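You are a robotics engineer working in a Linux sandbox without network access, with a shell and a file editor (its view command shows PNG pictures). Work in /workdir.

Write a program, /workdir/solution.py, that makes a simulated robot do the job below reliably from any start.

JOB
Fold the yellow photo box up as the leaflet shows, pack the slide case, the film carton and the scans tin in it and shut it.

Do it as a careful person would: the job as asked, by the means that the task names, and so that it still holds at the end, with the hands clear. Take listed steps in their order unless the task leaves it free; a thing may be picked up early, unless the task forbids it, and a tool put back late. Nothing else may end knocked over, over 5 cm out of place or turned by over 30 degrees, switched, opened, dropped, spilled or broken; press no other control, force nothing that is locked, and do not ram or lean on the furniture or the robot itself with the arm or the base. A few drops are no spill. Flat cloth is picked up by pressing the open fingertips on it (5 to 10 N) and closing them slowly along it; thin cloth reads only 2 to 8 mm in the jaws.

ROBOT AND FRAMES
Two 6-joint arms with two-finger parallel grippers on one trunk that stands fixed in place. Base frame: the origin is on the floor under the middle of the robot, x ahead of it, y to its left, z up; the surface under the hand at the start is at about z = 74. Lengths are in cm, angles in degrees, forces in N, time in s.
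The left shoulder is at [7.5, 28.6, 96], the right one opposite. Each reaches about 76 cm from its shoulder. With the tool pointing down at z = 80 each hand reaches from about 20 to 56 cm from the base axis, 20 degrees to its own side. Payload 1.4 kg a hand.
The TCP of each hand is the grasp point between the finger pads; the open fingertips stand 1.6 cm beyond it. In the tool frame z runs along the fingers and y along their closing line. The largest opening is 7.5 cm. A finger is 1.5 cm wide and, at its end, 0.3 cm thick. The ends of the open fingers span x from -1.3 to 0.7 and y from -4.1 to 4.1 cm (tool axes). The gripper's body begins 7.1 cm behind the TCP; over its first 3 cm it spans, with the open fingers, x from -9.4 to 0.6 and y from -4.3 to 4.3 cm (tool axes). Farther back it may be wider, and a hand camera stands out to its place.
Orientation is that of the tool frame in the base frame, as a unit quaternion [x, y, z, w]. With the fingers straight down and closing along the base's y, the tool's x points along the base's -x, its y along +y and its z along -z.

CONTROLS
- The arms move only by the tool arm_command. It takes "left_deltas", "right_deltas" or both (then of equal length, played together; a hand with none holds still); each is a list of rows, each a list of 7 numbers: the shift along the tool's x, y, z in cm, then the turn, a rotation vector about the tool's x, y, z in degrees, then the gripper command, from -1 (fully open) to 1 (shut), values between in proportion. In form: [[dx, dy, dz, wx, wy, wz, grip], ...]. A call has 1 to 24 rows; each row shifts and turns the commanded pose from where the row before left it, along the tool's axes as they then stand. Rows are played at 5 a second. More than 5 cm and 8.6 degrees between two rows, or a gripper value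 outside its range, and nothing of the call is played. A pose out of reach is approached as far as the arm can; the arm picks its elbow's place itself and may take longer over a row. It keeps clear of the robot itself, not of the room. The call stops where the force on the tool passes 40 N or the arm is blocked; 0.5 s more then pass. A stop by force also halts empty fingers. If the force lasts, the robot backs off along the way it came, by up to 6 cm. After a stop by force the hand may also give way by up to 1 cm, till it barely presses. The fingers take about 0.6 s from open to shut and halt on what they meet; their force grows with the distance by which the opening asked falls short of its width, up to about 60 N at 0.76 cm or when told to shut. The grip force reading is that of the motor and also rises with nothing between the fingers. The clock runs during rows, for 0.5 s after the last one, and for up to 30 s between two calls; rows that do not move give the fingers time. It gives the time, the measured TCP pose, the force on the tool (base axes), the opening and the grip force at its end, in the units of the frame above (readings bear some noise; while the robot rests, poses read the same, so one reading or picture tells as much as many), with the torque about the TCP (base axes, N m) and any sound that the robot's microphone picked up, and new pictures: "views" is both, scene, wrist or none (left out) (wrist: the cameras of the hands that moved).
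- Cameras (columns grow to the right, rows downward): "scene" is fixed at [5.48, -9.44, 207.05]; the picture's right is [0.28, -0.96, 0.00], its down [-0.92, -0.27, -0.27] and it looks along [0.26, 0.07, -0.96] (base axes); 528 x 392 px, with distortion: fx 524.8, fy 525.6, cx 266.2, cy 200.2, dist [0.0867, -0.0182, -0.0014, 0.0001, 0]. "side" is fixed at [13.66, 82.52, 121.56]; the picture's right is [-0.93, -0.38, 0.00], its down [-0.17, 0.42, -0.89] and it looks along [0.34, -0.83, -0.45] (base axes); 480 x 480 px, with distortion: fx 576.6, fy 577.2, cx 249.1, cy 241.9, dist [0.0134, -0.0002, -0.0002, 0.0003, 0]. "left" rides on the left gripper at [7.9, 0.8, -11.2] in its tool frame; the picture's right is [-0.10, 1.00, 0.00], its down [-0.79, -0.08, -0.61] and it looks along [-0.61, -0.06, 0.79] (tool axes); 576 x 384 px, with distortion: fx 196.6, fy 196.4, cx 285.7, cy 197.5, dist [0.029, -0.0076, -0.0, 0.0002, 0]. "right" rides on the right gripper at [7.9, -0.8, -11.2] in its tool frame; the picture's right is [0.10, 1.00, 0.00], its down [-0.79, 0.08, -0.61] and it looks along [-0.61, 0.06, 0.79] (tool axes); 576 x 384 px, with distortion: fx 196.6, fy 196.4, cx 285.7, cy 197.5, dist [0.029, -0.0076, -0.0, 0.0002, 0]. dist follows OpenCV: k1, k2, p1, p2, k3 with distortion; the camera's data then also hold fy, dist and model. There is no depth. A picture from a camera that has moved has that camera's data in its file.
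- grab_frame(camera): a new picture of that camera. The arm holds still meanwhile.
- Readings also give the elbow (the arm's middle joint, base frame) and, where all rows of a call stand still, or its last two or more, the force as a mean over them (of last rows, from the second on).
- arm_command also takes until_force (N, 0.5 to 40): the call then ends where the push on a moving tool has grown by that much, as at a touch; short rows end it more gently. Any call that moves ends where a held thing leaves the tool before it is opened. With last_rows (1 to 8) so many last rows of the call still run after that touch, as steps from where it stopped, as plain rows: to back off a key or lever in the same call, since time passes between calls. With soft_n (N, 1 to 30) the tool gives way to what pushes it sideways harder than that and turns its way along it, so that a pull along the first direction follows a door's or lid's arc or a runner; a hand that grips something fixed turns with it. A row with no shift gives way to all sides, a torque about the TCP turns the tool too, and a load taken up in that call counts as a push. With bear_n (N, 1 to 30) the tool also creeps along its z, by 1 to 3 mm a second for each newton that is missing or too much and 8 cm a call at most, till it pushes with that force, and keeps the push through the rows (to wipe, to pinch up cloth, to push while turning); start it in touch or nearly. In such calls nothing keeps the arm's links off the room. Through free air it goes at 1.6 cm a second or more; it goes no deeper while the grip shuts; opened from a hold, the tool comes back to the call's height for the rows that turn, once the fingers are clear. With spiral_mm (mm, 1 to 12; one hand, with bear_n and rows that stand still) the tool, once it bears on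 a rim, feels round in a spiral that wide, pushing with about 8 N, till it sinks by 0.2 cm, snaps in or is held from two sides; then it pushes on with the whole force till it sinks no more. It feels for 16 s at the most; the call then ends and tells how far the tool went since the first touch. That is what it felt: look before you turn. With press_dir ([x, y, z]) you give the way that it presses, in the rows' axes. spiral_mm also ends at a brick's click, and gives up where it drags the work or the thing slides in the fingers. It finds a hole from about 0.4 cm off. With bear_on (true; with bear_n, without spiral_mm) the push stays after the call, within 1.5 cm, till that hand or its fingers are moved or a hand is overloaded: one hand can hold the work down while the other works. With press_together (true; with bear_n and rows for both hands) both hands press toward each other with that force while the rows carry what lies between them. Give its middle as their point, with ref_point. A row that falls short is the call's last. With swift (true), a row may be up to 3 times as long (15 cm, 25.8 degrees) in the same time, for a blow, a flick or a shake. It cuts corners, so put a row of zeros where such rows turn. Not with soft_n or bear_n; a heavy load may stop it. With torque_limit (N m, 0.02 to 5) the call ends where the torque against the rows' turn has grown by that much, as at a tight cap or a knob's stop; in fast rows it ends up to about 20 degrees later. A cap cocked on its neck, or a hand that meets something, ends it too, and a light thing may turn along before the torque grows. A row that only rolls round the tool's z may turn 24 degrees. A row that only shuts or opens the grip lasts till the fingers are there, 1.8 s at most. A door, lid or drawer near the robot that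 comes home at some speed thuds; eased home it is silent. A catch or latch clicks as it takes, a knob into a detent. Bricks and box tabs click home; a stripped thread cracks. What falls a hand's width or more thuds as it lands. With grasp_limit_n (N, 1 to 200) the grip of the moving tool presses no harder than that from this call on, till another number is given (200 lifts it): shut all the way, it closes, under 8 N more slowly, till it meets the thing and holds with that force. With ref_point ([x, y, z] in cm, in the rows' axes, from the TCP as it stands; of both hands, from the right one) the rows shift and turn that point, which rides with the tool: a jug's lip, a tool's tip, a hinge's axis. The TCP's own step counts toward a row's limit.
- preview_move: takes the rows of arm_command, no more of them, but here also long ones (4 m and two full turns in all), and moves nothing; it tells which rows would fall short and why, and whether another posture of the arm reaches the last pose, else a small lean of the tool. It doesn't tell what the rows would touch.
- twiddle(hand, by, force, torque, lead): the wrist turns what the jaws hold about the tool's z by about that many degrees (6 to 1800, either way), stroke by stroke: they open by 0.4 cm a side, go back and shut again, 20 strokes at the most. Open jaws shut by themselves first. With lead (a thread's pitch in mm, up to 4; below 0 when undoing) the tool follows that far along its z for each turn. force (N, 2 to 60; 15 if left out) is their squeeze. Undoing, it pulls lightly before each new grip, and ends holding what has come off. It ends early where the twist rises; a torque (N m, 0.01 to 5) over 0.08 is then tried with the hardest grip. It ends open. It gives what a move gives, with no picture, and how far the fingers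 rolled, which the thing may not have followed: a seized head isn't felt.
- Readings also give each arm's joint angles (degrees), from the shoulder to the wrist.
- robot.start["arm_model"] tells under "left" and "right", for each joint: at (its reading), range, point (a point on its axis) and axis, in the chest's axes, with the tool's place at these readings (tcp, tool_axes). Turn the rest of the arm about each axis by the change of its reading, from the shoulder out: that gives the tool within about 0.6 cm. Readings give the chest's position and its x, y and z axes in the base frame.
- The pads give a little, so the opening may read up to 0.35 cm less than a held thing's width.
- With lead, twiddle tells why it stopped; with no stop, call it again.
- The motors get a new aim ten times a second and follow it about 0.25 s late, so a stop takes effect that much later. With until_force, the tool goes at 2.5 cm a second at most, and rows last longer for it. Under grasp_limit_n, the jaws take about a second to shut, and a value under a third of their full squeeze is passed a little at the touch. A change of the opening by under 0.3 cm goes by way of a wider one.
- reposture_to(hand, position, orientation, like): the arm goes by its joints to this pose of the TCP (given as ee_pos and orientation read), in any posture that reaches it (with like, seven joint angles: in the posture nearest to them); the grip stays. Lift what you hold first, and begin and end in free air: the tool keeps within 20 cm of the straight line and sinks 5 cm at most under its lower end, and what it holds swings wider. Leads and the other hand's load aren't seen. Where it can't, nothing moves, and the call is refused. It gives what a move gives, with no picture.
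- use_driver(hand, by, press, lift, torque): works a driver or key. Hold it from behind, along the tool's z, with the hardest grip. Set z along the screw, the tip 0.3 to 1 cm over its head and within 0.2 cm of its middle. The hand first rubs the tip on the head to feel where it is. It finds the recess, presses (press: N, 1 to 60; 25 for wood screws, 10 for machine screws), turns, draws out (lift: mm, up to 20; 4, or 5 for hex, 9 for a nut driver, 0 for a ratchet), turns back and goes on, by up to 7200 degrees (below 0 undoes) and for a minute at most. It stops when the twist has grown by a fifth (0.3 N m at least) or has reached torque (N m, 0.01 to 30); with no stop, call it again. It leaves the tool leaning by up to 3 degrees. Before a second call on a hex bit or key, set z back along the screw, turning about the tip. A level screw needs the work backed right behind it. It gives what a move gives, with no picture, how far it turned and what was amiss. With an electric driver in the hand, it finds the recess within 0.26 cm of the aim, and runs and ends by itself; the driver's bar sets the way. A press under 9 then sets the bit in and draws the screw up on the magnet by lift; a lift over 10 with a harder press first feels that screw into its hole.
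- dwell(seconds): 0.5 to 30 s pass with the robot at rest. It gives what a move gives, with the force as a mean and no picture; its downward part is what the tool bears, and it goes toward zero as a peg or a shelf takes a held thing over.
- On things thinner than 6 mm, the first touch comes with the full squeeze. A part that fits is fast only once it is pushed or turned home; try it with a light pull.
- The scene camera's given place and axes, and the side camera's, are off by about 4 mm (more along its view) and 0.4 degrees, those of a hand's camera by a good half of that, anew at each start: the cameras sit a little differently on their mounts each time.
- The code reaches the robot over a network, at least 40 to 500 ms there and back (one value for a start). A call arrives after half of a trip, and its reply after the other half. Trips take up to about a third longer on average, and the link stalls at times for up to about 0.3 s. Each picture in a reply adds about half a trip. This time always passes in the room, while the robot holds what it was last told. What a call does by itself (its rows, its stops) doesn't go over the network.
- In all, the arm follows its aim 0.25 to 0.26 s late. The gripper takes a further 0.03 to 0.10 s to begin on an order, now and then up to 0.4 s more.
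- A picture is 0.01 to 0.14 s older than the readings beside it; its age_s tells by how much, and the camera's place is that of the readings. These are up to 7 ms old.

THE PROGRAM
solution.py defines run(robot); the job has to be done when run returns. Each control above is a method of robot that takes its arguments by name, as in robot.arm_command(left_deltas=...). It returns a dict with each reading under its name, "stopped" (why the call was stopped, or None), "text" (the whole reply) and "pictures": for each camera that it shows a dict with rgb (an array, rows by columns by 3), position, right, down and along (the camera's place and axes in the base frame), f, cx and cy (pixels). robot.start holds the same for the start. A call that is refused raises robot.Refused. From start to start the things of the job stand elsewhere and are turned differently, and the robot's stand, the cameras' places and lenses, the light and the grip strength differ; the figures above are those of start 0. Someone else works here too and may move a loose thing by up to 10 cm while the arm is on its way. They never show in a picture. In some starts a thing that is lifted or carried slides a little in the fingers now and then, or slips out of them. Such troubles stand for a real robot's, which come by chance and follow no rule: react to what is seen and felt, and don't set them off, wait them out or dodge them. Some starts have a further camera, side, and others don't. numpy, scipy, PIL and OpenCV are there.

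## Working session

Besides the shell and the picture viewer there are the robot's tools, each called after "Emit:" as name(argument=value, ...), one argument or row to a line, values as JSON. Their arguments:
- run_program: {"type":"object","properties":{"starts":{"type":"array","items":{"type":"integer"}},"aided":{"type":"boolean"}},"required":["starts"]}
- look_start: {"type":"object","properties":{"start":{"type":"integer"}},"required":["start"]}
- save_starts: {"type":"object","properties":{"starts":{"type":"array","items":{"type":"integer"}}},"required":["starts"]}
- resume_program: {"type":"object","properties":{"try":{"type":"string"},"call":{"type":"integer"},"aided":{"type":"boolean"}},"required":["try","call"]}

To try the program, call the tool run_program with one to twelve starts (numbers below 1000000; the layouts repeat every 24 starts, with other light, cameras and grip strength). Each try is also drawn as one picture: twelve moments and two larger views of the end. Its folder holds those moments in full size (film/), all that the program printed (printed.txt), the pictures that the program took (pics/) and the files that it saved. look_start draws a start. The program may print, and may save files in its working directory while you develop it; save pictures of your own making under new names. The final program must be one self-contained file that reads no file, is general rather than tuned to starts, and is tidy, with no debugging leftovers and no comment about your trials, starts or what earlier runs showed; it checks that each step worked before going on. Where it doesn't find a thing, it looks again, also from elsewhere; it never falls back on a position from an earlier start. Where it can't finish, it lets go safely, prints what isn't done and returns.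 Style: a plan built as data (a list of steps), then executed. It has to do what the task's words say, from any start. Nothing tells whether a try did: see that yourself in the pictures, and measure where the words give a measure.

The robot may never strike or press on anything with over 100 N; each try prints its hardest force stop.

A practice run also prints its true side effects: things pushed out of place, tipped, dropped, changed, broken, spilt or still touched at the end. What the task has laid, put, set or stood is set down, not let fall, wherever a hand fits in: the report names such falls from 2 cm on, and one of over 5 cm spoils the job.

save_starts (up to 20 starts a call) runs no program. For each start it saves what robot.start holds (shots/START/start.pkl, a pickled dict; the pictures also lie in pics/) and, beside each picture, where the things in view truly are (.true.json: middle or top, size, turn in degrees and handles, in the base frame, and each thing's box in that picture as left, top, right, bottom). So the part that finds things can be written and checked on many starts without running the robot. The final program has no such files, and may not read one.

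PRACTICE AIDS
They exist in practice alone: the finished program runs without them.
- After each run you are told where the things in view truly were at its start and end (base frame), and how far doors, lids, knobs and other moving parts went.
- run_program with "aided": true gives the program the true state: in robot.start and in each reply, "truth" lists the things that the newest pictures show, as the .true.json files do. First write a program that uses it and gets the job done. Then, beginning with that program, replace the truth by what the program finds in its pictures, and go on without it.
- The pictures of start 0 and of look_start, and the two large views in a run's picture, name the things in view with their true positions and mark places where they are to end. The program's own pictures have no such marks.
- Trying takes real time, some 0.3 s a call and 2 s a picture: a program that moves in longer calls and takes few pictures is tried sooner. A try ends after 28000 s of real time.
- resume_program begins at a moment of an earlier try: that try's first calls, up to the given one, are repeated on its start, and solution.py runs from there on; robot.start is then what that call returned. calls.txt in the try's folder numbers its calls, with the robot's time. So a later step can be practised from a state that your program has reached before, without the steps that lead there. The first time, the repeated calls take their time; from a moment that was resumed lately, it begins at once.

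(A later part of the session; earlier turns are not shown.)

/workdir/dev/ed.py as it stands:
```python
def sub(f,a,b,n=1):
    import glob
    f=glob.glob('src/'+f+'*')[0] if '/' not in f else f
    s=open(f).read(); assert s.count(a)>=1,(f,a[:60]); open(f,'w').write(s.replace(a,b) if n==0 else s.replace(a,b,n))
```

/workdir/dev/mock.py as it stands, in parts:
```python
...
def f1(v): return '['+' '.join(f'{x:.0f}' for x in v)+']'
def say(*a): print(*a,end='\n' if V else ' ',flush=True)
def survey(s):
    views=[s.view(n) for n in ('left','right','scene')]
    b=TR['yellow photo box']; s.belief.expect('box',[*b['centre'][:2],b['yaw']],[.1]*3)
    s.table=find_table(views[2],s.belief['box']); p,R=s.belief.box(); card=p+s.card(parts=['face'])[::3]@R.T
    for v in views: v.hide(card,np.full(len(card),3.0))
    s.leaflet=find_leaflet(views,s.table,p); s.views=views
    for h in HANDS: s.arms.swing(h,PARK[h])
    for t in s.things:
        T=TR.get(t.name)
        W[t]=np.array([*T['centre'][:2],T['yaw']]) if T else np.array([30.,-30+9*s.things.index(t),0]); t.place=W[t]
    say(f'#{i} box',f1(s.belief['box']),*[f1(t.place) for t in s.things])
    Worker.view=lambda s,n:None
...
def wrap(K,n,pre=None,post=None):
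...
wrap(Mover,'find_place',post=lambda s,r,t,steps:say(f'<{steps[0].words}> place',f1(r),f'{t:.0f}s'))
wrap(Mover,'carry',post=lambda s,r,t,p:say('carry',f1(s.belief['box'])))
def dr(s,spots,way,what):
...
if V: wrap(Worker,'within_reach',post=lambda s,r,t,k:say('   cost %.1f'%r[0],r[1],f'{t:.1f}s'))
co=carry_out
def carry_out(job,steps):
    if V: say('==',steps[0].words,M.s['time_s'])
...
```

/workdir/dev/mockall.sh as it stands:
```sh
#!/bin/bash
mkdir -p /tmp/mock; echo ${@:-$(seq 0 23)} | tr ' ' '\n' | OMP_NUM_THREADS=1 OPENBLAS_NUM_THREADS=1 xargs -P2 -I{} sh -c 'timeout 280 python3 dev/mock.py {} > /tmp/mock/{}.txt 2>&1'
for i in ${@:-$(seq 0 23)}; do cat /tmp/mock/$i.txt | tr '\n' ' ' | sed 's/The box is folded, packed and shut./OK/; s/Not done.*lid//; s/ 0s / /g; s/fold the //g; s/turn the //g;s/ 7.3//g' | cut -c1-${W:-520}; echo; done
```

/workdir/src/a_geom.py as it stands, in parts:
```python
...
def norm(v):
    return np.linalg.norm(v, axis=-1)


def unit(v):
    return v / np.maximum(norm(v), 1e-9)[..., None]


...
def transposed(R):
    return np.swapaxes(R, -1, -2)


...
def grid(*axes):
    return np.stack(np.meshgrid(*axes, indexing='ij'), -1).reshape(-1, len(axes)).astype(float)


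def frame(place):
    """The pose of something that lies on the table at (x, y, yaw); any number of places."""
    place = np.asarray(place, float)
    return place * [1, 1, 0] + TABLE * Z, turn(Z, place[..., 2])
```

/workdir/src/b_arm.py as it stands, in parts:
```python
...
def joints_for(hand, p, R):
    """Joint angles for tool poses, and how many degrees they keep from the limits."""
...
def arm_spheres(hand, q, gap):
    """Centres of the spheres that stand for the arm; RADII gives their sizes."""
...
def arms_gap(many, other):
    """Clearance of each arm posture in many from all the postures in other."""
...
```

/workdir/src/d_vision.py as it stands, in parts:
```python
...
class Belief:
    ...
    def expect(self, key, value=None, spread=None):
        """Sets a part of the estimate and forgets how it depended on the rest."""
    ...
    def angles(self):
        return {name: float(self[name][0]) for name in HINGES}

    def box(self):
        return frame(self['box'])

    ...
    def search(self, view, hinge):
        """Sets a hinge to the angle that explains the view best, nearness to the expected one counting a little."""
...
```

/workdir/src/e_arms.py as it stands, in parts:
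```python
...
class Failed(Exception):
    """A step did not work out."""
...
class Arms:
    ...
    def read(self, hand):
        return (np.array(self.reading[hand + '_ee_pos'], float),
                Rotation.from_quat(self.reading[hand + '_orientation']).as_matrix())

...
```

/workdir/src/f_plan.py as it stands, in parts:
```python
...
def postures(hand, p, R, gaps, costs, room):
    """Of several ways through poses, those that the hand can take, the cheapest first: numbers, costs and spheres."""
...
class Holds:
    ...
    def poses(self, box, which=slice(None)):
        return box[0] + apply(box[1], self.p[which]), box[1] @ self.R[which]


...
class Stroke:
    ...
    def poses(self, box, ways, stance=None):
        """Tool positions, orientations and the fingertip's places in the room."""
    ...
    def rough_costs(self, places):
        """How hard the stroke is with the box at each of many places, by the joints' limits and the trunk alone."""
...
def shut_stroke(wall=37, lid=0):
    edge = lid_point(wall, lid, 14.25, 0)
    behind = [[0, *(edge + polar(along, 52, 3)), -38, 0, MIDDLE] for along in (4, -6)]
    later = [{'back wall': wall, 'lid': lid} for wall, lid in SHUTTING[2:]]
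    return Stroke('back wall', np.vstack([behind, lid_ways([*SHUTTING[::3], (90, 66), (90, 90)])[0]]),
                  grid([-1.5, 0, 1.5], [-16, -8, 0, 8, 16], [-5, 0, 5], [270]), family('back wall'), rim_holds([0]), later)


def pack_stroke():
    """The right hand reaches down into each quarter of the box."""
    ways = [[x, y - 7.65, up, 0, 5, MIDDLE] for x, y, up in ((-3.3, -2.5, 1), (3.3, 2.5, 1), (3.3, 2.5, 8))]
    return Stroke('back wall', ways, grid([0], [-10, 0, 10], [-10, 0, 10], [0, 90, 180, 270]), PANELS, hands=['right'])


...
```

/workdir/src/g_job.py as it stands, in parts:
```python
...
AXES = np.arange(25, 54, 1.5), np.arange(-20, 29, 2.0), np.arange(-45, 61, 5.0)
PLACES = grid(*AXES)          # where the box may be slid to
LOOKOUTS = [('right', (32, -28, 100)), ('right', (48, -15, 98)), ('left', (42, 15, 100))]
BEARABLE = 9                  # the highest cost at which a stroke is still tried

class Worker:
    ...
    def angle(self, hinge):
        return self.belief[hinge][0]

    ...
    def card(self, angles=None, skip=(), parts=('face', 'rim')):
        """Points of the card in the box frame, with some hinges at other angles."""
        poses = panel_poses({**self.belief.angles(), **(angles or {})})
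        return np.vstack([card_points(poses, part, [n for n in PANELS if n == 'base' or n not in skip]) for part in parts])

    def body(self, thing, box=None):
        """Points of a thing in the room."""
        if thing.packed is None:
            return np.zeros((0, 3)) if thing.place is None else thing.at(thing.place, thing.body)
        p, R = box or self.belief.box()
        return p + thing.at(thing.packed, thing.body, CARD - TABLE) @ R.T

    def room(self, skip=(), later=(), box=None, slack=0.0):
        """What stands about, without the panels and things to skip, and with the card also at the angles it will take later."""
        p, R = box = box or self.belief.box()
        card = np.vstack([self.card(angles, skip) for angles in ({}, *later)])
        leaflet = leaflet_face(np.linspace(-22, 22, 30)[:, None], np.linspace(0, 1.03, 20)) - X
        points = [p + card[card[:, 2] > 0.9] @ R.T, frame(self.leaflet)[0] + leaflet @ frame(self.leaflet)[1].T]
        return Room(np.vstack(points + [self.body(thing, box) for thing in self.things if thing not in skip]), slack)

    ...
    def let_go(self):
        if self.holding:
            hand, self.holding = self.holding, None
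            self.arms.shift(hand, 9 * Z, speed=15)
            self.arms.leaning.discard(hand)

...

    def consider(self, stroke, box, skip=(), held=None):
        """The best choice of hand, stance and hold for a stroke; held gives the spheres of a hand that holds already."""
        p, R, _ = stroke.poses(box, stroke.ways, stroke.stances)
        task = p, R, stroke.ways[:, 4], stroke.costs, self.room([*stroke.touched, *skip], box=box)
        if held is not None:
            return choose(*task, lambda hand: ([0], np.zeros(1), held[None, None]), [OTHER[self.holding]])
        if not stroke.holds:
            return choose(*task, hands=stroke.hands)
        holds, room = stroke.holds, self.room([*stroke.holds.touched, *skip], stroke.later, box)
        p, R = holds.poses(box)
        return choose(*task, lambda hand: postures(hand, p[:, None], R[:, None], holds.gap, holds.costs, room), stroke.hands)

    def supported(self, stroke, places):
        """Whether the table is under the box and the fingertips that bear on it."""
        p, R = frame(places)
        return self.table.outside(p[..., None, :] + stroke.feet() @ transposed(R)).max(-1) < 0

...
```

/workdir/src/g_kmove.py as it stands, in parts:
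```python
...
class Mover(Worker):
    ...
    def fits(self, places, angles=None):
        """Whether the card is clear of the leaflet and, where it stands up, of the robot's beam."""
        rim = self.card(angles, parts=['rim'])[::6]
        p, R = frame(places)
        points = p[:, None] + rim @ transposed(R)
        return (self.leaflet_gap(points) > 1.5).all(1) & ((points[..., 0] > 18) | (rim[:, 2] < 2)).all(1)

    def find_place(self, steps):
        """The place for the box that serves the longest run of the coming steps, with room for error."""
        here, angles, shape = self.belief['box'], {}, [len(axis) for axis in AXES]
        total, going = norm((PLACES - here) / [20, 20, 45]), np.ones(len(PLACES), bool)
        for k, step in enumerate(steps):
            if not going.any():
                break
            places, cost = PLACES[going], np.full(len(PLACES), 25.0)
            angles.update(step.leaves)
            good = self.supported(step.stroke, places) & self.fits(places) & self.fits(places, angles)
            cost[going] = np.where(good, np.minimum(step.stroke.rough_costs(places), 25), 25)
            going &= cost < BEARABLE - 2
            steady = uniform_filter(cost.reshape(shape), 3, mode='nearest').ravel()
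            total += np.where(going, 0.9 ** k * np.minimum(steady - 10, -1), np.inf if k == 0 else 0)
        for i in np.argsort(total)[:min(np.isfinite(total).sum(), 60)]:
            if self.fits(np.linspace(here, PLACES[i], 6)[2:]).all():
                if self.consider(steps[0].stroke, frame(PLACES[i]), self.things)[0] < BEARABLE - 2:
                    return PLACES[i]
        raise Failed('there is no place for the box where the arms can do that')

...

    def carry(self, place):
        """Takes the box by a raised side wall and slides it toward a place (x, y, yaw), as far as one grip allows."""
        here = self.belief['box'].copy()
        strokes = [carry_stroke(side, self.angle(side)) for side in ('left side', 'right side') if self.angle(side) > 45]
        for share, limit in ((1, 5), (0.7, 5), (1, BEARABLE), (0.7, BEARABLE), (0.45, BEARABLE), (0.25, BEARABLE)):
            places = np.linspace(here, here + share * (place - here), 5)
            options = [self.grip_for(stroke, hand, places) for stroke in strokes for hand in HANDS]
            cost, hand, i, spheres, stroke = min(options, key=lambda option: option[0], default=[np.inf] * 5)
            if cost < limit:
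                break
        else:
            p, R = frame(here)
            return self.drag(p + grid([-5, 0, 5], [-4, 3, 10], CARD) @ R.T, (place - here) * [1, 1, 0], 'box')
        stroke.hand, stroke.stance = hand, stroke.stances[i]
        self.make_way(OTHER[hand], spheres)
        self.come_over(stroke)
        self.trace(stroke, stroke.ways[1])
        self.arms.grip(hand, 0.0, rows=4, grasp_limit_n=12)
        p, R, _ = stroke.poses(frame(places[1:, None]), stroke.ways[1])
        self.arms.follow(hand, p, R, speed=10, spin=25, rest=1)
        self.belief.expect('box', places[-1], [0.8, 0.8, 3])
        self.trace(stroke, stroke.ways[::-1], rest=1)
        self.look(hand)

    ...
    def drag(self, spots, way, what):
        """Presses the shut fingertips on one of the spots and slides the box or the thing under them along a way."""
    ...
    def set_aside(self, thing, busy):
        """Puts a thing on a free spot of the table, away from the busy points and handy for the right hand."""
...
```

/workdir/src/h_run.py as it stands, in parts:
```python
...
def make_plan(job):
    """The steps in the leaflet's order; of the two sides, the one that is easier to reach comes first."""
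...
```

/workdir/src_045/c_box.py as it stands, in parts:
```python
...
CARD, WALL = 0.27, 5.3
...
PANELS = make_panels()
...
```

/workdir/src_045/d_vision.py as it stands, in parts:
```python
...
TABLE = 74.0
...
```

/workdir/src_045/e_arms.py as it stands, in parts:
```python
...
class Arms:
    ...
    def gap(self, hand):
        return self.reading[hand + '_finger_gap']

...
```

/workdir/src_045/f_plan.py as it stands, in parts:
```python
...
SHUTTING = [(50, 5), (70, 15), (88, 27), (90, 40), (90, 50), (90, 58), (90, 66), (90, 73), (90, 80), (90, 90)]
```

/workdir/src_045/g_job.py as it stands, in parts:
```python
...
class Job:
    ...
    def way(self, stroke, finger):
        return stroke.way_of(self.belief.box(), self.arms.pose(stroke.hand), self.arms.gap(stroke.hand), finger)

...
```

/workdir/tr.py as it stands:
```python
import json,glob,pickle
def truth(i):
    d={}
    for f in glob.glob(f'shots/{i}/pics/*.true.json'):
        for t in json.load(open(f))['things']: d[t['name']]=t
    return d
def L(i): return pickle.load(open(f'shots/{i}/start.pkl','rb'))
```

```bash
cd /workdir && cat > /tmp/w2.py <<'E'
import sys
sys.argv=['x','21']; exec(open('dev/mock.py').read().split("t0=time.time()")[0])
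job=Job(M); job.survey(); plan=make_plan(job); P=np.array([37,6,0.])
for s in plan[:-1]:
    for n,a in s.leaves.items(): job.belief.expect(n,a)
print({k:round(v) for k,v in job.belief.angles().items()})
for flap in (40,50,60,70):
  job.belief.expect('flap',flap); k=shut_stroke(); box=frame(P)
  p,R,_=k.poses(box,k.ways,k.stances); room=job.room([*k.touched,*job.things],box=box)
  n,c,sp=postures('left',p,R,k.ways[:,4],k.costs,room)
  h=k.holds; room2=job.room([*h.touched,*job.things],k.later,box); hp,hR=h.poses(box); q,m=joints_for('right',hp,hR); S=arm_spheres('right',q,0.)
  print(flap,len(n),c[:2],'\n margin',m.round(),'\n gap',room2.gap(S))
  print(' armgap',arms_gap(S,sp[0]).round())
E
python3 /tmp/w2.py 2>&1 | cut -c1-190
```

```text
#21 box [36 9 19] [28 -32 -27] [49 -25 -38] [34 -20 90] {'front wall': 90, 'wall top': 76, 'inner wall': 103, 'back wall': 38, 'lid': 0, 'flap': 51, 'left side': 89, 'left wing': 94, 'left f
40 15 [0.5 0.5] 
 margin [ 49. -16.  -9.  59. -10. -15.  60.  -4. -22.  48.   4. -30.  30.  12. -39.  45. -17.  -8.  56. -11. -14.  55.  -3. -22.  50.   6. -32.  34.  15. -42.] 
 gap [-0.1  0.  -0.4 -0.1  0.1  0.2  0.2  0.2  0.2  0.2  0.1 -0.1 -0.4  0.  -0.1  0.   0.7  0.2  0.2  0.7  0.4  0.4  0.8  0.4  0.4  0.7  0.2  0.2  0.7  0. ]
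 armgap [9. 8. 9. 9. 8. 9. 9. 8. 9. 9. 8. 9. 9. 8. 9. 9. 8. 9. 9. 9. 9. 9. 9. 9. 9. 9. 9. 9. 8. 9.]
50 15 [0.5 0.5] 
 margin [ 49. -16.  -9.  59. -10. -15.  60.  -4. -22.  48.   4. -30.  30.  12. -39.  45. -17.  -8.  56. -11. -14.  55.  -3. -22.  50.   6. -32.  34.  15. -42.] 
 gap [ 0.3 -0.1 -0.1 -0.  -0.1 -0.  -0.2 -0.1 -0.2 -0.  -0.1 -0.  -0.1 -0.1  0.3  0.2  0.4  0.1  0.1  0.4  0.1  0.   0.4  0.   0.1  0.4  0.1  0.1  0.4  0.2]
 armgap [9. 8. 9. 9. 8. 9. 9. 8. 9. 9. 8. 9. 9. 8. 9. 9. 8. 9. 9. 9. 9. 9. 9. 9. 9. 9. 9. 9. 8. 9.]
60 15 [0.5 0.5] 
 margin [ 49. -16.  -9.  59. -10. -15.  60.  -4. -22.  48.   4. -30.  30.  12. -39.  45. -17.  -8.  56. -11. -14.  55.  -3. -22.  50.   6. -32.  34.  15. -42.] 
 gap [ 0.  -0.1  0.2  0.1  0.1  0.3 -0.   0.3 -0.   0.3  0.1  0.1  0.2 -0.1  0.   0.2  0.3  0.3  0.4  0.4  0.4  0.1  0.4  0.1  0.4  0.4  0.4  0.3  0.3  0.2]
 armgap [9. 8. 9. 9. 8. 9. 9. 8. 9. 9. 8. 9. 9. 8. 9. 9. 8. 9. 9. 9. 9. 9. 9. 9. 9. 9. 9. 9. 8. 9.]
70 15 [0.5 0.5] 
 margin [ 49. -16.  -9.  59. -10. -15.  60.  -4. -22.  48.   4. -30.  30.  12. -39.  45. -17.  -8.  56. -11. -14.  55.  -3. -22.  50.   6. -32.  34.  15. -42.] 
 gap [-0.1 -0.1 -0.2 -0.1 -0.3 -0.1 -0.1 -0.2 -0.1 -0.1 -0.3 -0.1 -0.2 -0.1 -0.1  0.2  0.2  0.2  0.2  0.2  0.2  0.3  0.2  0.3  0.2  0.2  0.2  0.2  0.2  0.2]
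 armgap [9. 8. 9. 9. 8. 9. 9. 8. 9. 9. 8. 9. 9. 8. 9. 9. 8. 9. 9. 9. 9. 9. 9. 9. 9. 9. 9. 9. 8. 9.]
```

```bash
cd /workdir && grep -n -A48 "def shut" src_045/g_job.py | cut -c1-170; grep -n "SHUTTING\|later" src_045/f_plan.py | cut -c1-170; sed -n '/== shut/,$p' runs/045*/log.txt | cut -c1-170
```

```text
347:    def shut(self):
348-        """Pushes the back wall upright and the lid down; the other hand steadies the box, then guides the flap in."""
349-        stroke, (ways, pushes) = Stroke(PANELS['back wall'].hinge, PANELS['back wall'].out), lid_ways(SHUTTING)
350-        edge = lid_point(self.belief['back wall'][0], self.belief['lid'][0], 14.25, 0)
351-        behind = np.array([[0, *(edge + polar(along, 52, 3)), -38, 0, MIDDLE] for along in (4, -6)])
352-        later = [{'back wall': wall, 'lid': lid} for wall, lid in SHUTTING[2:6]]
353-        self.take_stance(stroke, np.vstack([behind, ways[::3]]), grid([-1.5, 0, 1.5], [-16, -8, 0, 8, 16], [-5, 0, 5], [270]),
354-                         family('back wall'), rim_holds(self.belief.box(), [0]), later)
355-        other, (p, R) = self.holding, self.belief.box()
356-        self.trace(stroke, behind[1])
357-        for way, push in zip(ways[:6], pushes[:6]):
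358-            self.trace(stroke, way, push, speed=5)
359-        self.insist(stroke, ways[5], pushes[5])
360-        tool = self.arms.pose(other)[1]
361-
362-        def pose(y, z):
363-            return p + R @ [0, y, z] - tool @ (TIP * Z), tool
364-
365-        self.holding = None
366-        self.arms.leaning.add(stroke.hand)
367-        self.arms.follow(other, *pose(-11.5, 9))
368-        self.arms.follow(other, *pose(-11.5, 11.5))
369-        self.insist(stroke, ways[6], pushes[6])
370-        self.robot.grab_frame(camera=other)
371-        for y, z, push in ((-9.3, 10.5, 0), (-7.2, 8.4, 2), (-6.2, 7.7, 4)):
372-            self.arms.follow(other, *pose(y, z), pushes=R @ [0, push, -push / 3], points=p + R @ [0, y, z], speed=4, rest=1)
373-        self.robot.grab_frame(camera=other)
374-        self.insist(stroke, ways[7], pushes[7])
375-        self.insist(stroke, ways[8], pushes[8])
376-        self.robot.grab_frame(camera=other)
377-        self.arms.follow(other, *pose(-9, 9.5))
378-        self.arms.follow(other, *pose(-5, 10))
379-        self.trace(stroke, ways[9], pushes[9])
380-        self.arms.follow(other, *pose(-5, 6.0), pushes=-12 * Z, points=p + R @ [0, -5, 5.6], speed=3, rest=2)
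381-        self.trace(stroke, ways[9] + [0, 4, 6, 0, 0, 0])
382-        self.arms.wait(25)
383-        self.arms.shift(other, 4 * Z, speed=2)
384-        self.arms.shift(other, 8 * Z)
385-        self.arms.leaning.clear()
386-        self.arms.wait(10)
237:SHUTTING = [(50, 5), (70, 15), (88, 27), (90, 40), (90, 50), (90, 58), (90, 66), (90, 73), (90, 80), (90, 90)]
== shut t= 612.9
329 r [-0.11 -6.67 12.88] F[-1.3 -0.8 -1.0] g0.1 FLAP=57
330 look right moved [0.0 0.0 -0.1] play [-0.0 -0.0 0.0 -0.1 0.0 0.1] 240 LS:89>92(89) RS:89>92(89) 
331 r [-0.06 -6.71 7.95] F[0.4 0.8 1.3] g0.1 
332 r [0.25 -6.48 8.08] F[-2.6 -0.5 0.2] g0.1 
333 r [0.05 -6.48 8.01] F[-2.5 -0.1 0.8] g0.1 
334 r [-0.09 -6.49 6.12] F[0.1 -0.7 0.5] g0.1 
335 r [-0.00 -6.52 5.72] F[-3.1 -1.6 13.4] g0.1 
337 l a-0.0 I[20.7 13.0] O[20.7 13.0] r-38 F[-1.0 -0.5 0.8] g0.0 43N / [-0.0 -6.5 5.7][-2.2 -3.1 13.7] 
338 look left moved [0.1 -0.1 -0.2] play [-0.1 0.1 0.0 0.1 -0.1 0.1] 300 
  plan 3.1/0.0s left [ -1.5  16.    0.  270. ] [-0.0 -6.4 5.7]
339 l a0.0 I[14.4 5.4] O[14.4 5.4] r-38 F[0.6 0.1 0.6] g0.0 43N / [-0.0 -6.4 5.7][-1.8 -1.1 12.9] 
340 l a0.1 I[6.7 8.8] O[6.7 8.8] r-40 F[1.1 1.1 -1.6] g0.0 43N / [-0.0 -6.4 5.7][-0.6 -1.8 15.0] BW=56 LID=0 B=36.9,3.9,6
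341 l a0.1 I[2.6 10.6] O[2.6 10.6] r-40 F[0.5 1.1 -2.7] g0.0 43N / [-0.0 -6.4 5.7][-0.6 -0.7 13.5] BW=79 LID=2
342 l a0.0 I[-1.8 10.3] O[-1.8 10.3] r-39 F[-1.4 4.0 1.1] g0.0 43N / [-0.0 -6.5 5.7][0.1 -4.8 15.6] RBE=91 BW=91 LID=25 B=36.9,3.9,6,z74.3,t1
343 l a0.0 I[-3.2 9.5] O[-3.2 9.5] r-38 F[-2.5 2.7 0.7] g0.0 43N / [-0.0 -6.5 5.7][-1.2 -2.7 14.3] RBE=92 LID=43
344 l a0.1 I[-3.9 8.8] O[-3.9 8.8] r-38 F[-1.1 3.4 1.9] g0.0 43N / [-0.0 -6.5 5.7][-0.9 -1.1 13.1] LID=52 B=36.9,3.9,6
345 l a0.0 I[-4.3 8.2] O[-4.3 8.2] r-38 F[0.1 6.0 7.4] g0.0 44N / [-0.0 -6.5 5.7][-1.1 -0.9 12.9] LID=60 FLAP=58
346 l a0.0 I[-4.2 8.3] O[-4.2 8.3] r-38 F[-3.6 5.3 4.9] g0.0 43N / [-0.0 -6.5 5.7][-0.7 -2.0 13.9] 
347 r [0.08 -11.91 8.45] F[0.0 0.3 -2.2] g0.1 / [-1.3 3.1 8.4][-1.2 1.5 2.3] RBE=90 BW=90 LID=51 FLAP=56 B=37.3,2.4,6
348 r [0.03 -11.75 11.17] F[1.0 0.7 -1.5] g0.1 / [-1.3 3.1 8.4][-0.5 0.3 2.5] 
349 l a0.2 I[-4.9 7.8] O[-4.9 7.8] r-39 F[-2.0 0.8 4.2] g0.0 44N / [-0.1 -11.8 11.2][0.2 -0.6 -1.7] LID=62
351 r [-0.00 -9.53 10.38] F[-0.5 -1.7 0.2] g0.1 / [-1.3 2.7 7.8][-2.3 1.1 3.7] FLAP=58
352 r [0.01 -7.40 8.24] F[-3.1 -3.6 0.8] g0.1 / [-1.2 2.8 7.6][-1.0 1.8 3.9] BW=88 LID=67 FLAP=109
353 r [0.16 -6.07 7.53] F[-1.3 -2.7 0.7] g0.1 / [-1.3 2.7 7.7][1.7 2.7 5.3] BW=90 LID=65 FLAP=132
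355 l a0.2 I[-5.1 7.4] O[-5.1 7.4] r-39 F[0.9 5.2 10.2] g0.0 43N / [0.2 -6.1 7.5][-0.9 -2.8 0.1] LID=67 FLAP=140
356 l a0.1 I[-5.1 7.3] O[-5.1 7.3] r-39 F[0.6 2.8 8.9] g0.0 43N / [0.2 -6.1 7.5][-0.1 -2.6 -0.1] LID=68 FLAP=141
357 l a0.1 I[-5.0 7.2] O[-5.0 7.2] r-39 F[1.6 0.7 10.1] g0.0 43N / [0.2 -6.1 7.5][-0.7 -3.6 -1.5] 
358 l a0.1 I[-5.0 7.2] O[-5.0 7.2] r-39 F[1.8 3.1 13.2] g0.0 43N / [0.2 -6.1 7.5][-1.6 -2.3 -0.9] FLAP=142
359 l a0.1 I[-5.4 7.2] O[-5.4 7.2] r-40 F[0.6 8.2 14.4] g0.0 43N / [0.2 -6.2 7.3][-0.7 -3.7 -1.0] RBE=92 BW=91 LID=70 FLAP=145 B=37.3,2.2,6
360 l a0.1 I[-5.4 7.1] O[-5.4 7.1] r-40 F[3.4 6.4 14.3] g0.0 43N / [0.2 -6.3 7.2][-0.6 -4.2 -1.8] B=37.3,2.1,6
361 l a0.0 I[-5.3 7.0] O[-5.3 7.0] r-40 F[2.1 3.1 15.6] g0.0 43N / [0.2 -6.3 7.2][-0.3 -3.5 -1.7] BW=90 FLAP=144 B=37.2,2.1,6
362 l a-0.0 I[-5.2 7.0] O[-5.2 7.0] r-40 F[2.3 1.2 17.3] g0.0 43N / [0.2 -6.3 7.2][-0.5 -3.1 -2.6] RBE=90
364 r [-0.05 -9.12 9.14] F[0.0 0.4 -1.8] g0.1 / [-1.5 3.2 5.7][0.3 -0.0 12.9] LS=90 LBE=90 BW=88 LID=95 FLAP=103 B=37.1,2.9,6
365 r [-0.06 -4.99 9.75] F[-0.2 -1.4 -1.5] g0.1 / [-1.5 3.2 5.7][-0.0 -1.0 12.6] 
366 l a-0.0 I[-5.2 5.8] O[-5.2 5.8] r-39 F[0.3 3.9 11.0] g0.0 43N / [0.1 -5.0 9.8][-0.5 -1.0 -0.2] BW=90 LID=93 B=37.1,2.5,7
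367 r [-0.10 -6.03 5.07] F[0.8 -6.8 18.6] g0.1 / [-1.4 2.3 5.9][-0.2 4.0 10.2] LFE=91 RFE=91 FW=91 WT=94 IW=85 B=37.1,2.4,7
368 l a0.1 I[-0.9 11.0] O[-0.9 11.0] r-38 F[2.2 -0.7 -1.5] g0.0 43N / [-0.1 -6.0 5.1][0.8 -5.8 18.6] RS=90 BW=88 LID=94 FLAP=95 RW=91
369 l a-0.1 I[-0.9 11.2] O[-0.9 11.2] r-38 F[-0.7 0.5 0.2] g0.0 43N / [-0.1 -5.9 5.1][-0.6 -4.5 16.5] FW=90 LID=95 FLAP=94 B=37.1,2.5,7
370 r [0.11 -6.94 6.89] F[0.9 0.6 -1.9] g0.1 / [-1.6 6.8 11.2][1.0 -0.4 -0.2] LFE=90 RFE=90 LID=92 FLAP=88 B=37.2,2.3,7
371 r [0.31 -6.91 14.73] F[0.7 -0.2 -1.5] g0.1 / [-1.6 6.8 11.2][-0.1 -0.6 0.2] 
372 l a-0.1 I[-0.9 11.2] O[-0.9 11.2] r-38 F[-0.3 -0.3 -0.8] g0.0 43N 
```

```bash
cd /workdir && python3 - <<'E'
import sys; sys.path.insert(0,'dev')
from ed import sub
sub('f_plan',"for wall, lid in SHUTTING[2:]]","for wall, lid in SHUTTING[2:4]]")
sub('f_plan',"grid([0], [-10, 0, 10], [-10, 0, 10], [0, 90, 180, 270]), PANELS, hands=['right'])","grid([0], [-20, -10, 0, 10], [-20, -10, 0, 10], [0, 90, 180, 270]), PANELS, hands=['right'])")
s=open('src/g_kmove.py').read(); i=s.index('    def find_place'); j=s.index('    def carry(')
s=s[:i]+'''    def raised_sides(self):
        return [side for side in ('left side', 'right side') if self.angle(side) > 45]

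    def serves(self, stroke, place, angles=None):
        """Whether a stroke can be done well with the box at this place, once the things are out of the way."""
        return self.supported(stroke, place) and self.consider(stroke, frame(place), self.things, angles)[0] < BEARABLE - 2

    def find_place(self, steps):
        """The place for the box that serves the longest run of the coming steps, with room for error.

        All places are rated roughly, then the best ones in full.  A flat blank is only slid a little, for one step.
        """
        here, states, gains, rated = self.belief['box'], [{}], [], []
        costs, going = norm((PLACES - here) / [20, 20, 45]) + 1.5 * norm((PLACES - MIDST) / [8, 6, 12]), self.fits(PLACES)
        if not self.raised_sides():
            steps, costs, going = steps[:1], norm((PLACES - here) / 3), going & (abs(PLACES[:, 2] - here[2]) <= 2.5)
        for k, step in enumerate(steps):
            states.append({**states[-1], **step.leaves})
            cost = np.full(len(PLACES), 25.0)
            going[going] = self.supported(step.stroke, PLACES[going]) & self.fits(PLACES[going], states[-1])
            if going.any():
                cost[going] = np.minimum(step.stroke.rough_costs(PLACES[going]), 25)
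            going &= cost < BEARABLE - 2
            steady = uniform_filter(cost.reshape([len(axis) for axis in AXES]), 3, mode='nearest').ravel()
            gains.append(going * 0.93 ** k * (4 - np.minimum(steady, 12) / 4))
        gains = np.array(gains)
        while gains[0].any():
            i = np.where(gains[0] > 0, costs - gains.sum(0), np.inf).argmin()
            if i in rated:
                return PLACES[i]
            rated.append(i)
            run, passable = 0, self.fits(np.linspace(here, PLACES[i], 6)[2:]).all()
            while passable and run < len(steps) and gains[run, i] and self.serves(steps[run].stroke, PLACES[i], states[run]):
                run += 1
            if run < len(steps) and gains[run, i]:
                gains[run:, norm((PLACES - PLACES[i]) / [2.5, 3.5, 7]) < 1] = 0
        raise Failed('there is no place for the box where the arms can do that')

    def relocate(self, steps):
        """Clears the things away and slides the box, so that the first of the steps is within reach."""
        self.let_go()
        self.search([thing for thing in self.things if thing.packed is None])
        stroke, here = steps[0].stroke, self.belief['box'].copy()
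        stays = self.serves(stroke, here)
        place = here if stays else self.find_place(steps)
        p, R = frame(np.linspace(here, place, 8))
        swept = p[:, None] + self.card()[::5] @ transposed(R)
        arm = self.consider(stroke, frame(place), self.things)[3].reshape(-1, 3)
        busy = cKDTree(np.vstack([*swept, arm[arm[:, 2] < TABLE + 7]])[:, :2])
        for thing in self.things:
            if thing.packed is None and busy.query(self.body(thing)[:, :2])[0].min() < 3:
                self.set_aside(thing, busy)
        for _ in range(0 if stays else 4):
            self.carry(place)
            off = (self.belief['box'] - place) / [1.5, 1.5, 5 if self.raised_sides() else np.inf]
            if norm(off) < 1 and self.serves(stroke, self.belief['box']):
                break

'''+s[j:]
open('src/g_kmove.py','w').write(s)
sub('g_kmove',"for side in ('left side', 'right side') if self.angle(side) > 45]\n        for share","for side in self.raised_sides()]\n        for share")
sub('g_kmove',"            return self.drag(p + grid([-5, 0, 5], [-4, 3, 10], CARD) @ R.T, (place - here) * [1, 1, 0], 'box')","            way = (place - here) * [1, 1, 0]\n            return self.drag(p + grid([-5, 0, 5], [-4, 3, 10], CARD) @ R.T, unit(way) * min(norm(way), 10), 'box')")
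sub('g_job',"PLACES = grid(*AXES)          # where the box may be slid to\n","PLACES = grid(*AXES)          # where the box may be slid to\nMIDST = np.array([38, 5, 0])  # where the two arms work together best\n")
sub('g_job',"def room(self, skip=(), later=(), box=None, slack=0.0):","def room(self, skip=(), states=(None,), box=None, slack=0.0):")
sub('g_job','''and with the card also at the angles it will take later."""''','''with the card in each of some states."""''')
sub('g_job',"for angles in ({}, *later)])","for angles in states])")
sub('g_job',"def consider(self, stroke, box, skip=(), held=None):","def consider(self, stroke, box, skip=(), angles=None, held=None):")
sub('g_job',"self.room([*stroke.touched, *skip], box=box)","self.room([*stroke.touched, *skip], [angles], box)")
sub('g_job',"        holds, room = stroke.holds, self.room([*stroke.holds.touched, *skip], stroke.later, box)\n","        states = [{**(angles or {}), **later} for later in ({}, *stroke.later)]\n        holds, room = stroke.holds, self.room([*stroke.holds.touched, *skip], states, box)\n")
E
sed -i 's/cut -c1-${W:-520}/sed "s,The box.*,,; s,place ,,g; s,<\\([a-z ]*\\)>,<\\1,g; s, right,R,g; s, left,L,g; s, 4.8,,g; s, [1-3]s , ,g; s,  *, ,g" | cut -c1-${W:-700}/' dev/mockall.sh
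sed -i "s/wrap(Mover,'carry',post=lambda s,r,t,p:say('carry',f1(s.belief\['box'\])))/wrap(Mover,'carry',post=lambda s,r,t,p:say('c' if norm(p-s.belief['box'])<.1 else 'c'+f1(s.belief['box'])))/; s/say(f'#{i} box',f1(s.belief\['box'\]),\*\[f1(t.place) for t in s.things\])/say(f'#{i}',f1(s.belief['box']),*[f1(t.place) for t in s.things if V])/" dev/mock.py
sed -i "s/wrap(Mover,'plan_transfer',.*/wrap(Mover,'plan_transfer',post=lambda s,r,t,th,tg,c,fl:say(('P' if fl else 'A')+th.name[:2]+str(r[0])[0]+(f1(r[2][:2]) if r[0] and not fl else '')+('h' if r[3]==12 else '')))/" dev/mock.py
dev/mockall.sh
```

```text
#0 [34 6 -9] <left side up [40 6 -5] 9s Aslr[34 -28] c <left wing up [32 -4 -20] c Pslr Pfir Pscr OK calls 389 sim 788 cpu 22 

#1 [43 8 -19] <right back ear in [38 6 -5] 5s c <left wing up [52 0 20] c <back wall up [38 6 0] c Pslr Pfir Pscr OK calls 387 sim 796 cpu 21 

#2 [40 16 10] <right front ear in [36 8 0] 4s Aslr[56 -16] Afil[56 48] DRAG scans [5 -8 0] DRAG scans [5 -8 0] DRAG scans [5 -8 0] DRAG scans [-5 8 0] RECOVER Failed('the scans tin cannot be moved out of the way') <right front ear in [36 8 0] 4s c Pslr PfiN Afil[48 -14] Pfir Pscr OK calls 442 sim 900 cpu 25 

#3 [40 -0 -16] <left side up [44 4 15] 6s Ascr[48 -34] c <right front ear in [38 18 -10] 4s c <back wall up [37 6 0] c Pslr Pfir Pscr OK calls 397 sim 806 cpu 21 

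#4 [46 7 -10] <right side up [43 4 -10] Ascr[52 -32] DRAG box [-3 -3 0] c <left side up [50 8 25] c <right front ear in [44 2 -10] Aslr[54 -42] c <left wing up [54 -6 15] c <back wall up [44 4 -10] c Pslr PfiN AfiN DRAG film [-9 -1 -0] Afir[42 -24] Pfir Pscr OK calls 445 sim 903 cpu 17 

#5 [41 11 -24] <left front ear in [38 12 0] 14s Aslr[32 -26] c Stopped: the box is out of reach. calls 127 sim 241 cpu 29 

#6 [30 -4 17] <right side up [34 0 15] Aslr[46 -36] DRAG box [4 4 -0] c[34 0 17] <left side up [38 20 5] 30s c <back wall up [37 6 0] c Pslr Pfir Pscr OK calls 398 sim 808 cpu 39 

#7 [45 19 -4] <right side up [43 18 -5] Aslr[36 -26] Afil[38 -16] DRAG box [-2 -1 -0] c[43 18 -4] <left side up [38 12 0] 7s Ascr[46 -24] c Stopped: the box is out of reach. calls 157 sim 297 cpu 20 

#8 [47 21 12] <left side up [49 10 25] Afir[40 -26] Ascr[50 -28] c <right front ear in [43 4 -10] c <left wing up [52 0 15] c <back wall up [42 6 0] c PslN AslN DRAG slide [-9 -1 0] Aslr[48 -18] Pslr Pfir Pscr OK calls 431 sim 878 cpu 18 

#9 [43 6 -11] <right back ear in [37 8 0] 15s c Pslr Pfir Pscr OK calls 375 sim 768 cpu 29 

#10 [27 9 25] <left side up [37 12 5] 6s Afir[36 -26] c Pslr Pfir Pscl OK calls 394 sim 797 cpu 18 

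#11 [48 17 -1] <right side up [44 16 0] DRAG box [-3 -1 0] c[44 16 -1] <left side up [44 6 15] 7s c <right front ear in [38 18 -10] 6s c <back wall up [37 6 0] c PslN AslN DRAG slide [-9 -0 -0] AslN DRAG slide [-9 -0 -0] Aslr[38 -18] Pslr Pfir Pscr OK calls 424 sim 865 cpu 27 

#12 [41 12 -12] <left front ear in [36 8 0] 7s Aslr[36 -28] c Pslr Pfir Pscr OK calls 388 sim cpu 26 

#13 [36 14 22] <right side up [34 -6 0] 24s Aslr[52 -36] Afir[38 -36] Ascr[58 -26] c <roll the inner wall over the ears [31 14 10] c Stopped: the box is out of reach. calls 182 sim 345 cpu 32 

#14 [35 21 19] <left back ear in [37 8 0] 11s Aslr[38 -28] Afir[48 -26] c Pslr Pfir Pscl OK calls 403 sim 813 cpu 25 

#15 [48 2 12] <right side up [42 4 0] 7s Afir[44 -34] c <left wing up [52 0 15] c <back wall up [42 6 0] c Pslr Pfir Pscr OK calls 399 sim 817 cpu 20 

#16 [39 22 17] <left wing up [32 4 -5] Ascr[36 -26] c Pslr Pfir Pscr OK calls 382 sim 777 cpu 9 

#17 [33 4 -7] <left side up [38 6 0] 14s Aslr[40 -34] c Pslr Pfir Pscr OK calls 384 sim 778 cpu 27 

#18 [40 18 36] <left back ear in [38 6 0] 26s Aslr[38 -28] Afir[48 -30] c Pslr Pfir Pscr OK calls 395 sim 799 cpu 41 

#19 [32 26 -20] <left side up [37 12 5] 8s Afir[34 -26] c Pslr Pfir Pscr OK calls 388 sim 784 cpu 20 

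#20 [28 12 0] <left side up [37 12 5] 8s Afir[42 -24] c Pslr Pfir Pscr OK calls 390 sim 789 cpu 18 

#21 [36 9 19] <left back ear in [36 8 0] 9s c Pslr Pfir Pscl OK calls 375 sim 764 cpu 23 

#22 [26 21 33] <left side up [40 -2 10] 10s Asll[58 22] Ascl[56 10] c <roll the inner wall over the ears [34 0 -5] c Psll Pfir Pscl <shut the lid [31 6 5] c OK calls 407 sim 828 cpu 23 

#23 [32 -1 14] <left side up [37 8 0] 7s c Pslr Pfir Pscr OK calls 371 sim 756 cpu 18 
```

```bash
cd /workdir && python3 - <<'E'
import sys; sys.path.insert(0,'dev')
from ed import sub
sub('dev/mock.py',"co=carry_out\n","""def rl(s,steps):
    k=steps[0].stroke
    if V: say('reloc',steps[0].words,f1(s.belief['box']),s.consider(k,s.belief.box(),s.things)[0],[s.consider(k,s.belief.box(),[u for u in s.things if u is not t])[0] for t in s.things],s.supported(k,s.belief['box']),*[f1(t.place) for t in s.things],s.holding)
wrap(Mover,'relocate',pre=rl)
co=carry_out
""")
E
export OMP_NUM_THREADS=1 OPENBLAS_NUM_THREADS=1; for i in 5 7 13; do python3 dev/mock.py $i v | tail -4 | head -2| cut -c1-250 | sed 's/np.float64//g'; done
```

```text
reloc turn the right front ear in [38 12 0] 5.134682334469881 [(5.134682334469881), (5.134682334469881), (5.134682334469881)] True [32 -26 0] [49 -25 8] [39 -34 122] None
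reloc turn the right front ear in [38 12 0] 5.134682334469881 [(5.134682334469881), (5.134682334469881), (5.134682334469881)] True [32 -26 0] [49 -25 8] [39 -34 122] None
reloc turn the right front ear in [38 12 0] 5.134682334469881 [(5.134682334469881), (5.134682334469881), (5.134682334469881)] True [36 -26 0] [38 -16 -90] [46 -24 0] None
reloc turn the right front ear in [38 12 0] 5.134682334469881 [(5.134682334469881), (5.134682334469881), (5.134682334469881)] True [36 -26 0] [38 -16 -90] [46 -24 0] None
reloc roll the inner wall over the ears [31 14 10] 0.0625 [(0.0625), (0.0625), (0.0625)] True [52 -36 0] [38 -36 -30] [58 -26 -120] None
   cost 0.1 right 0.0s
```

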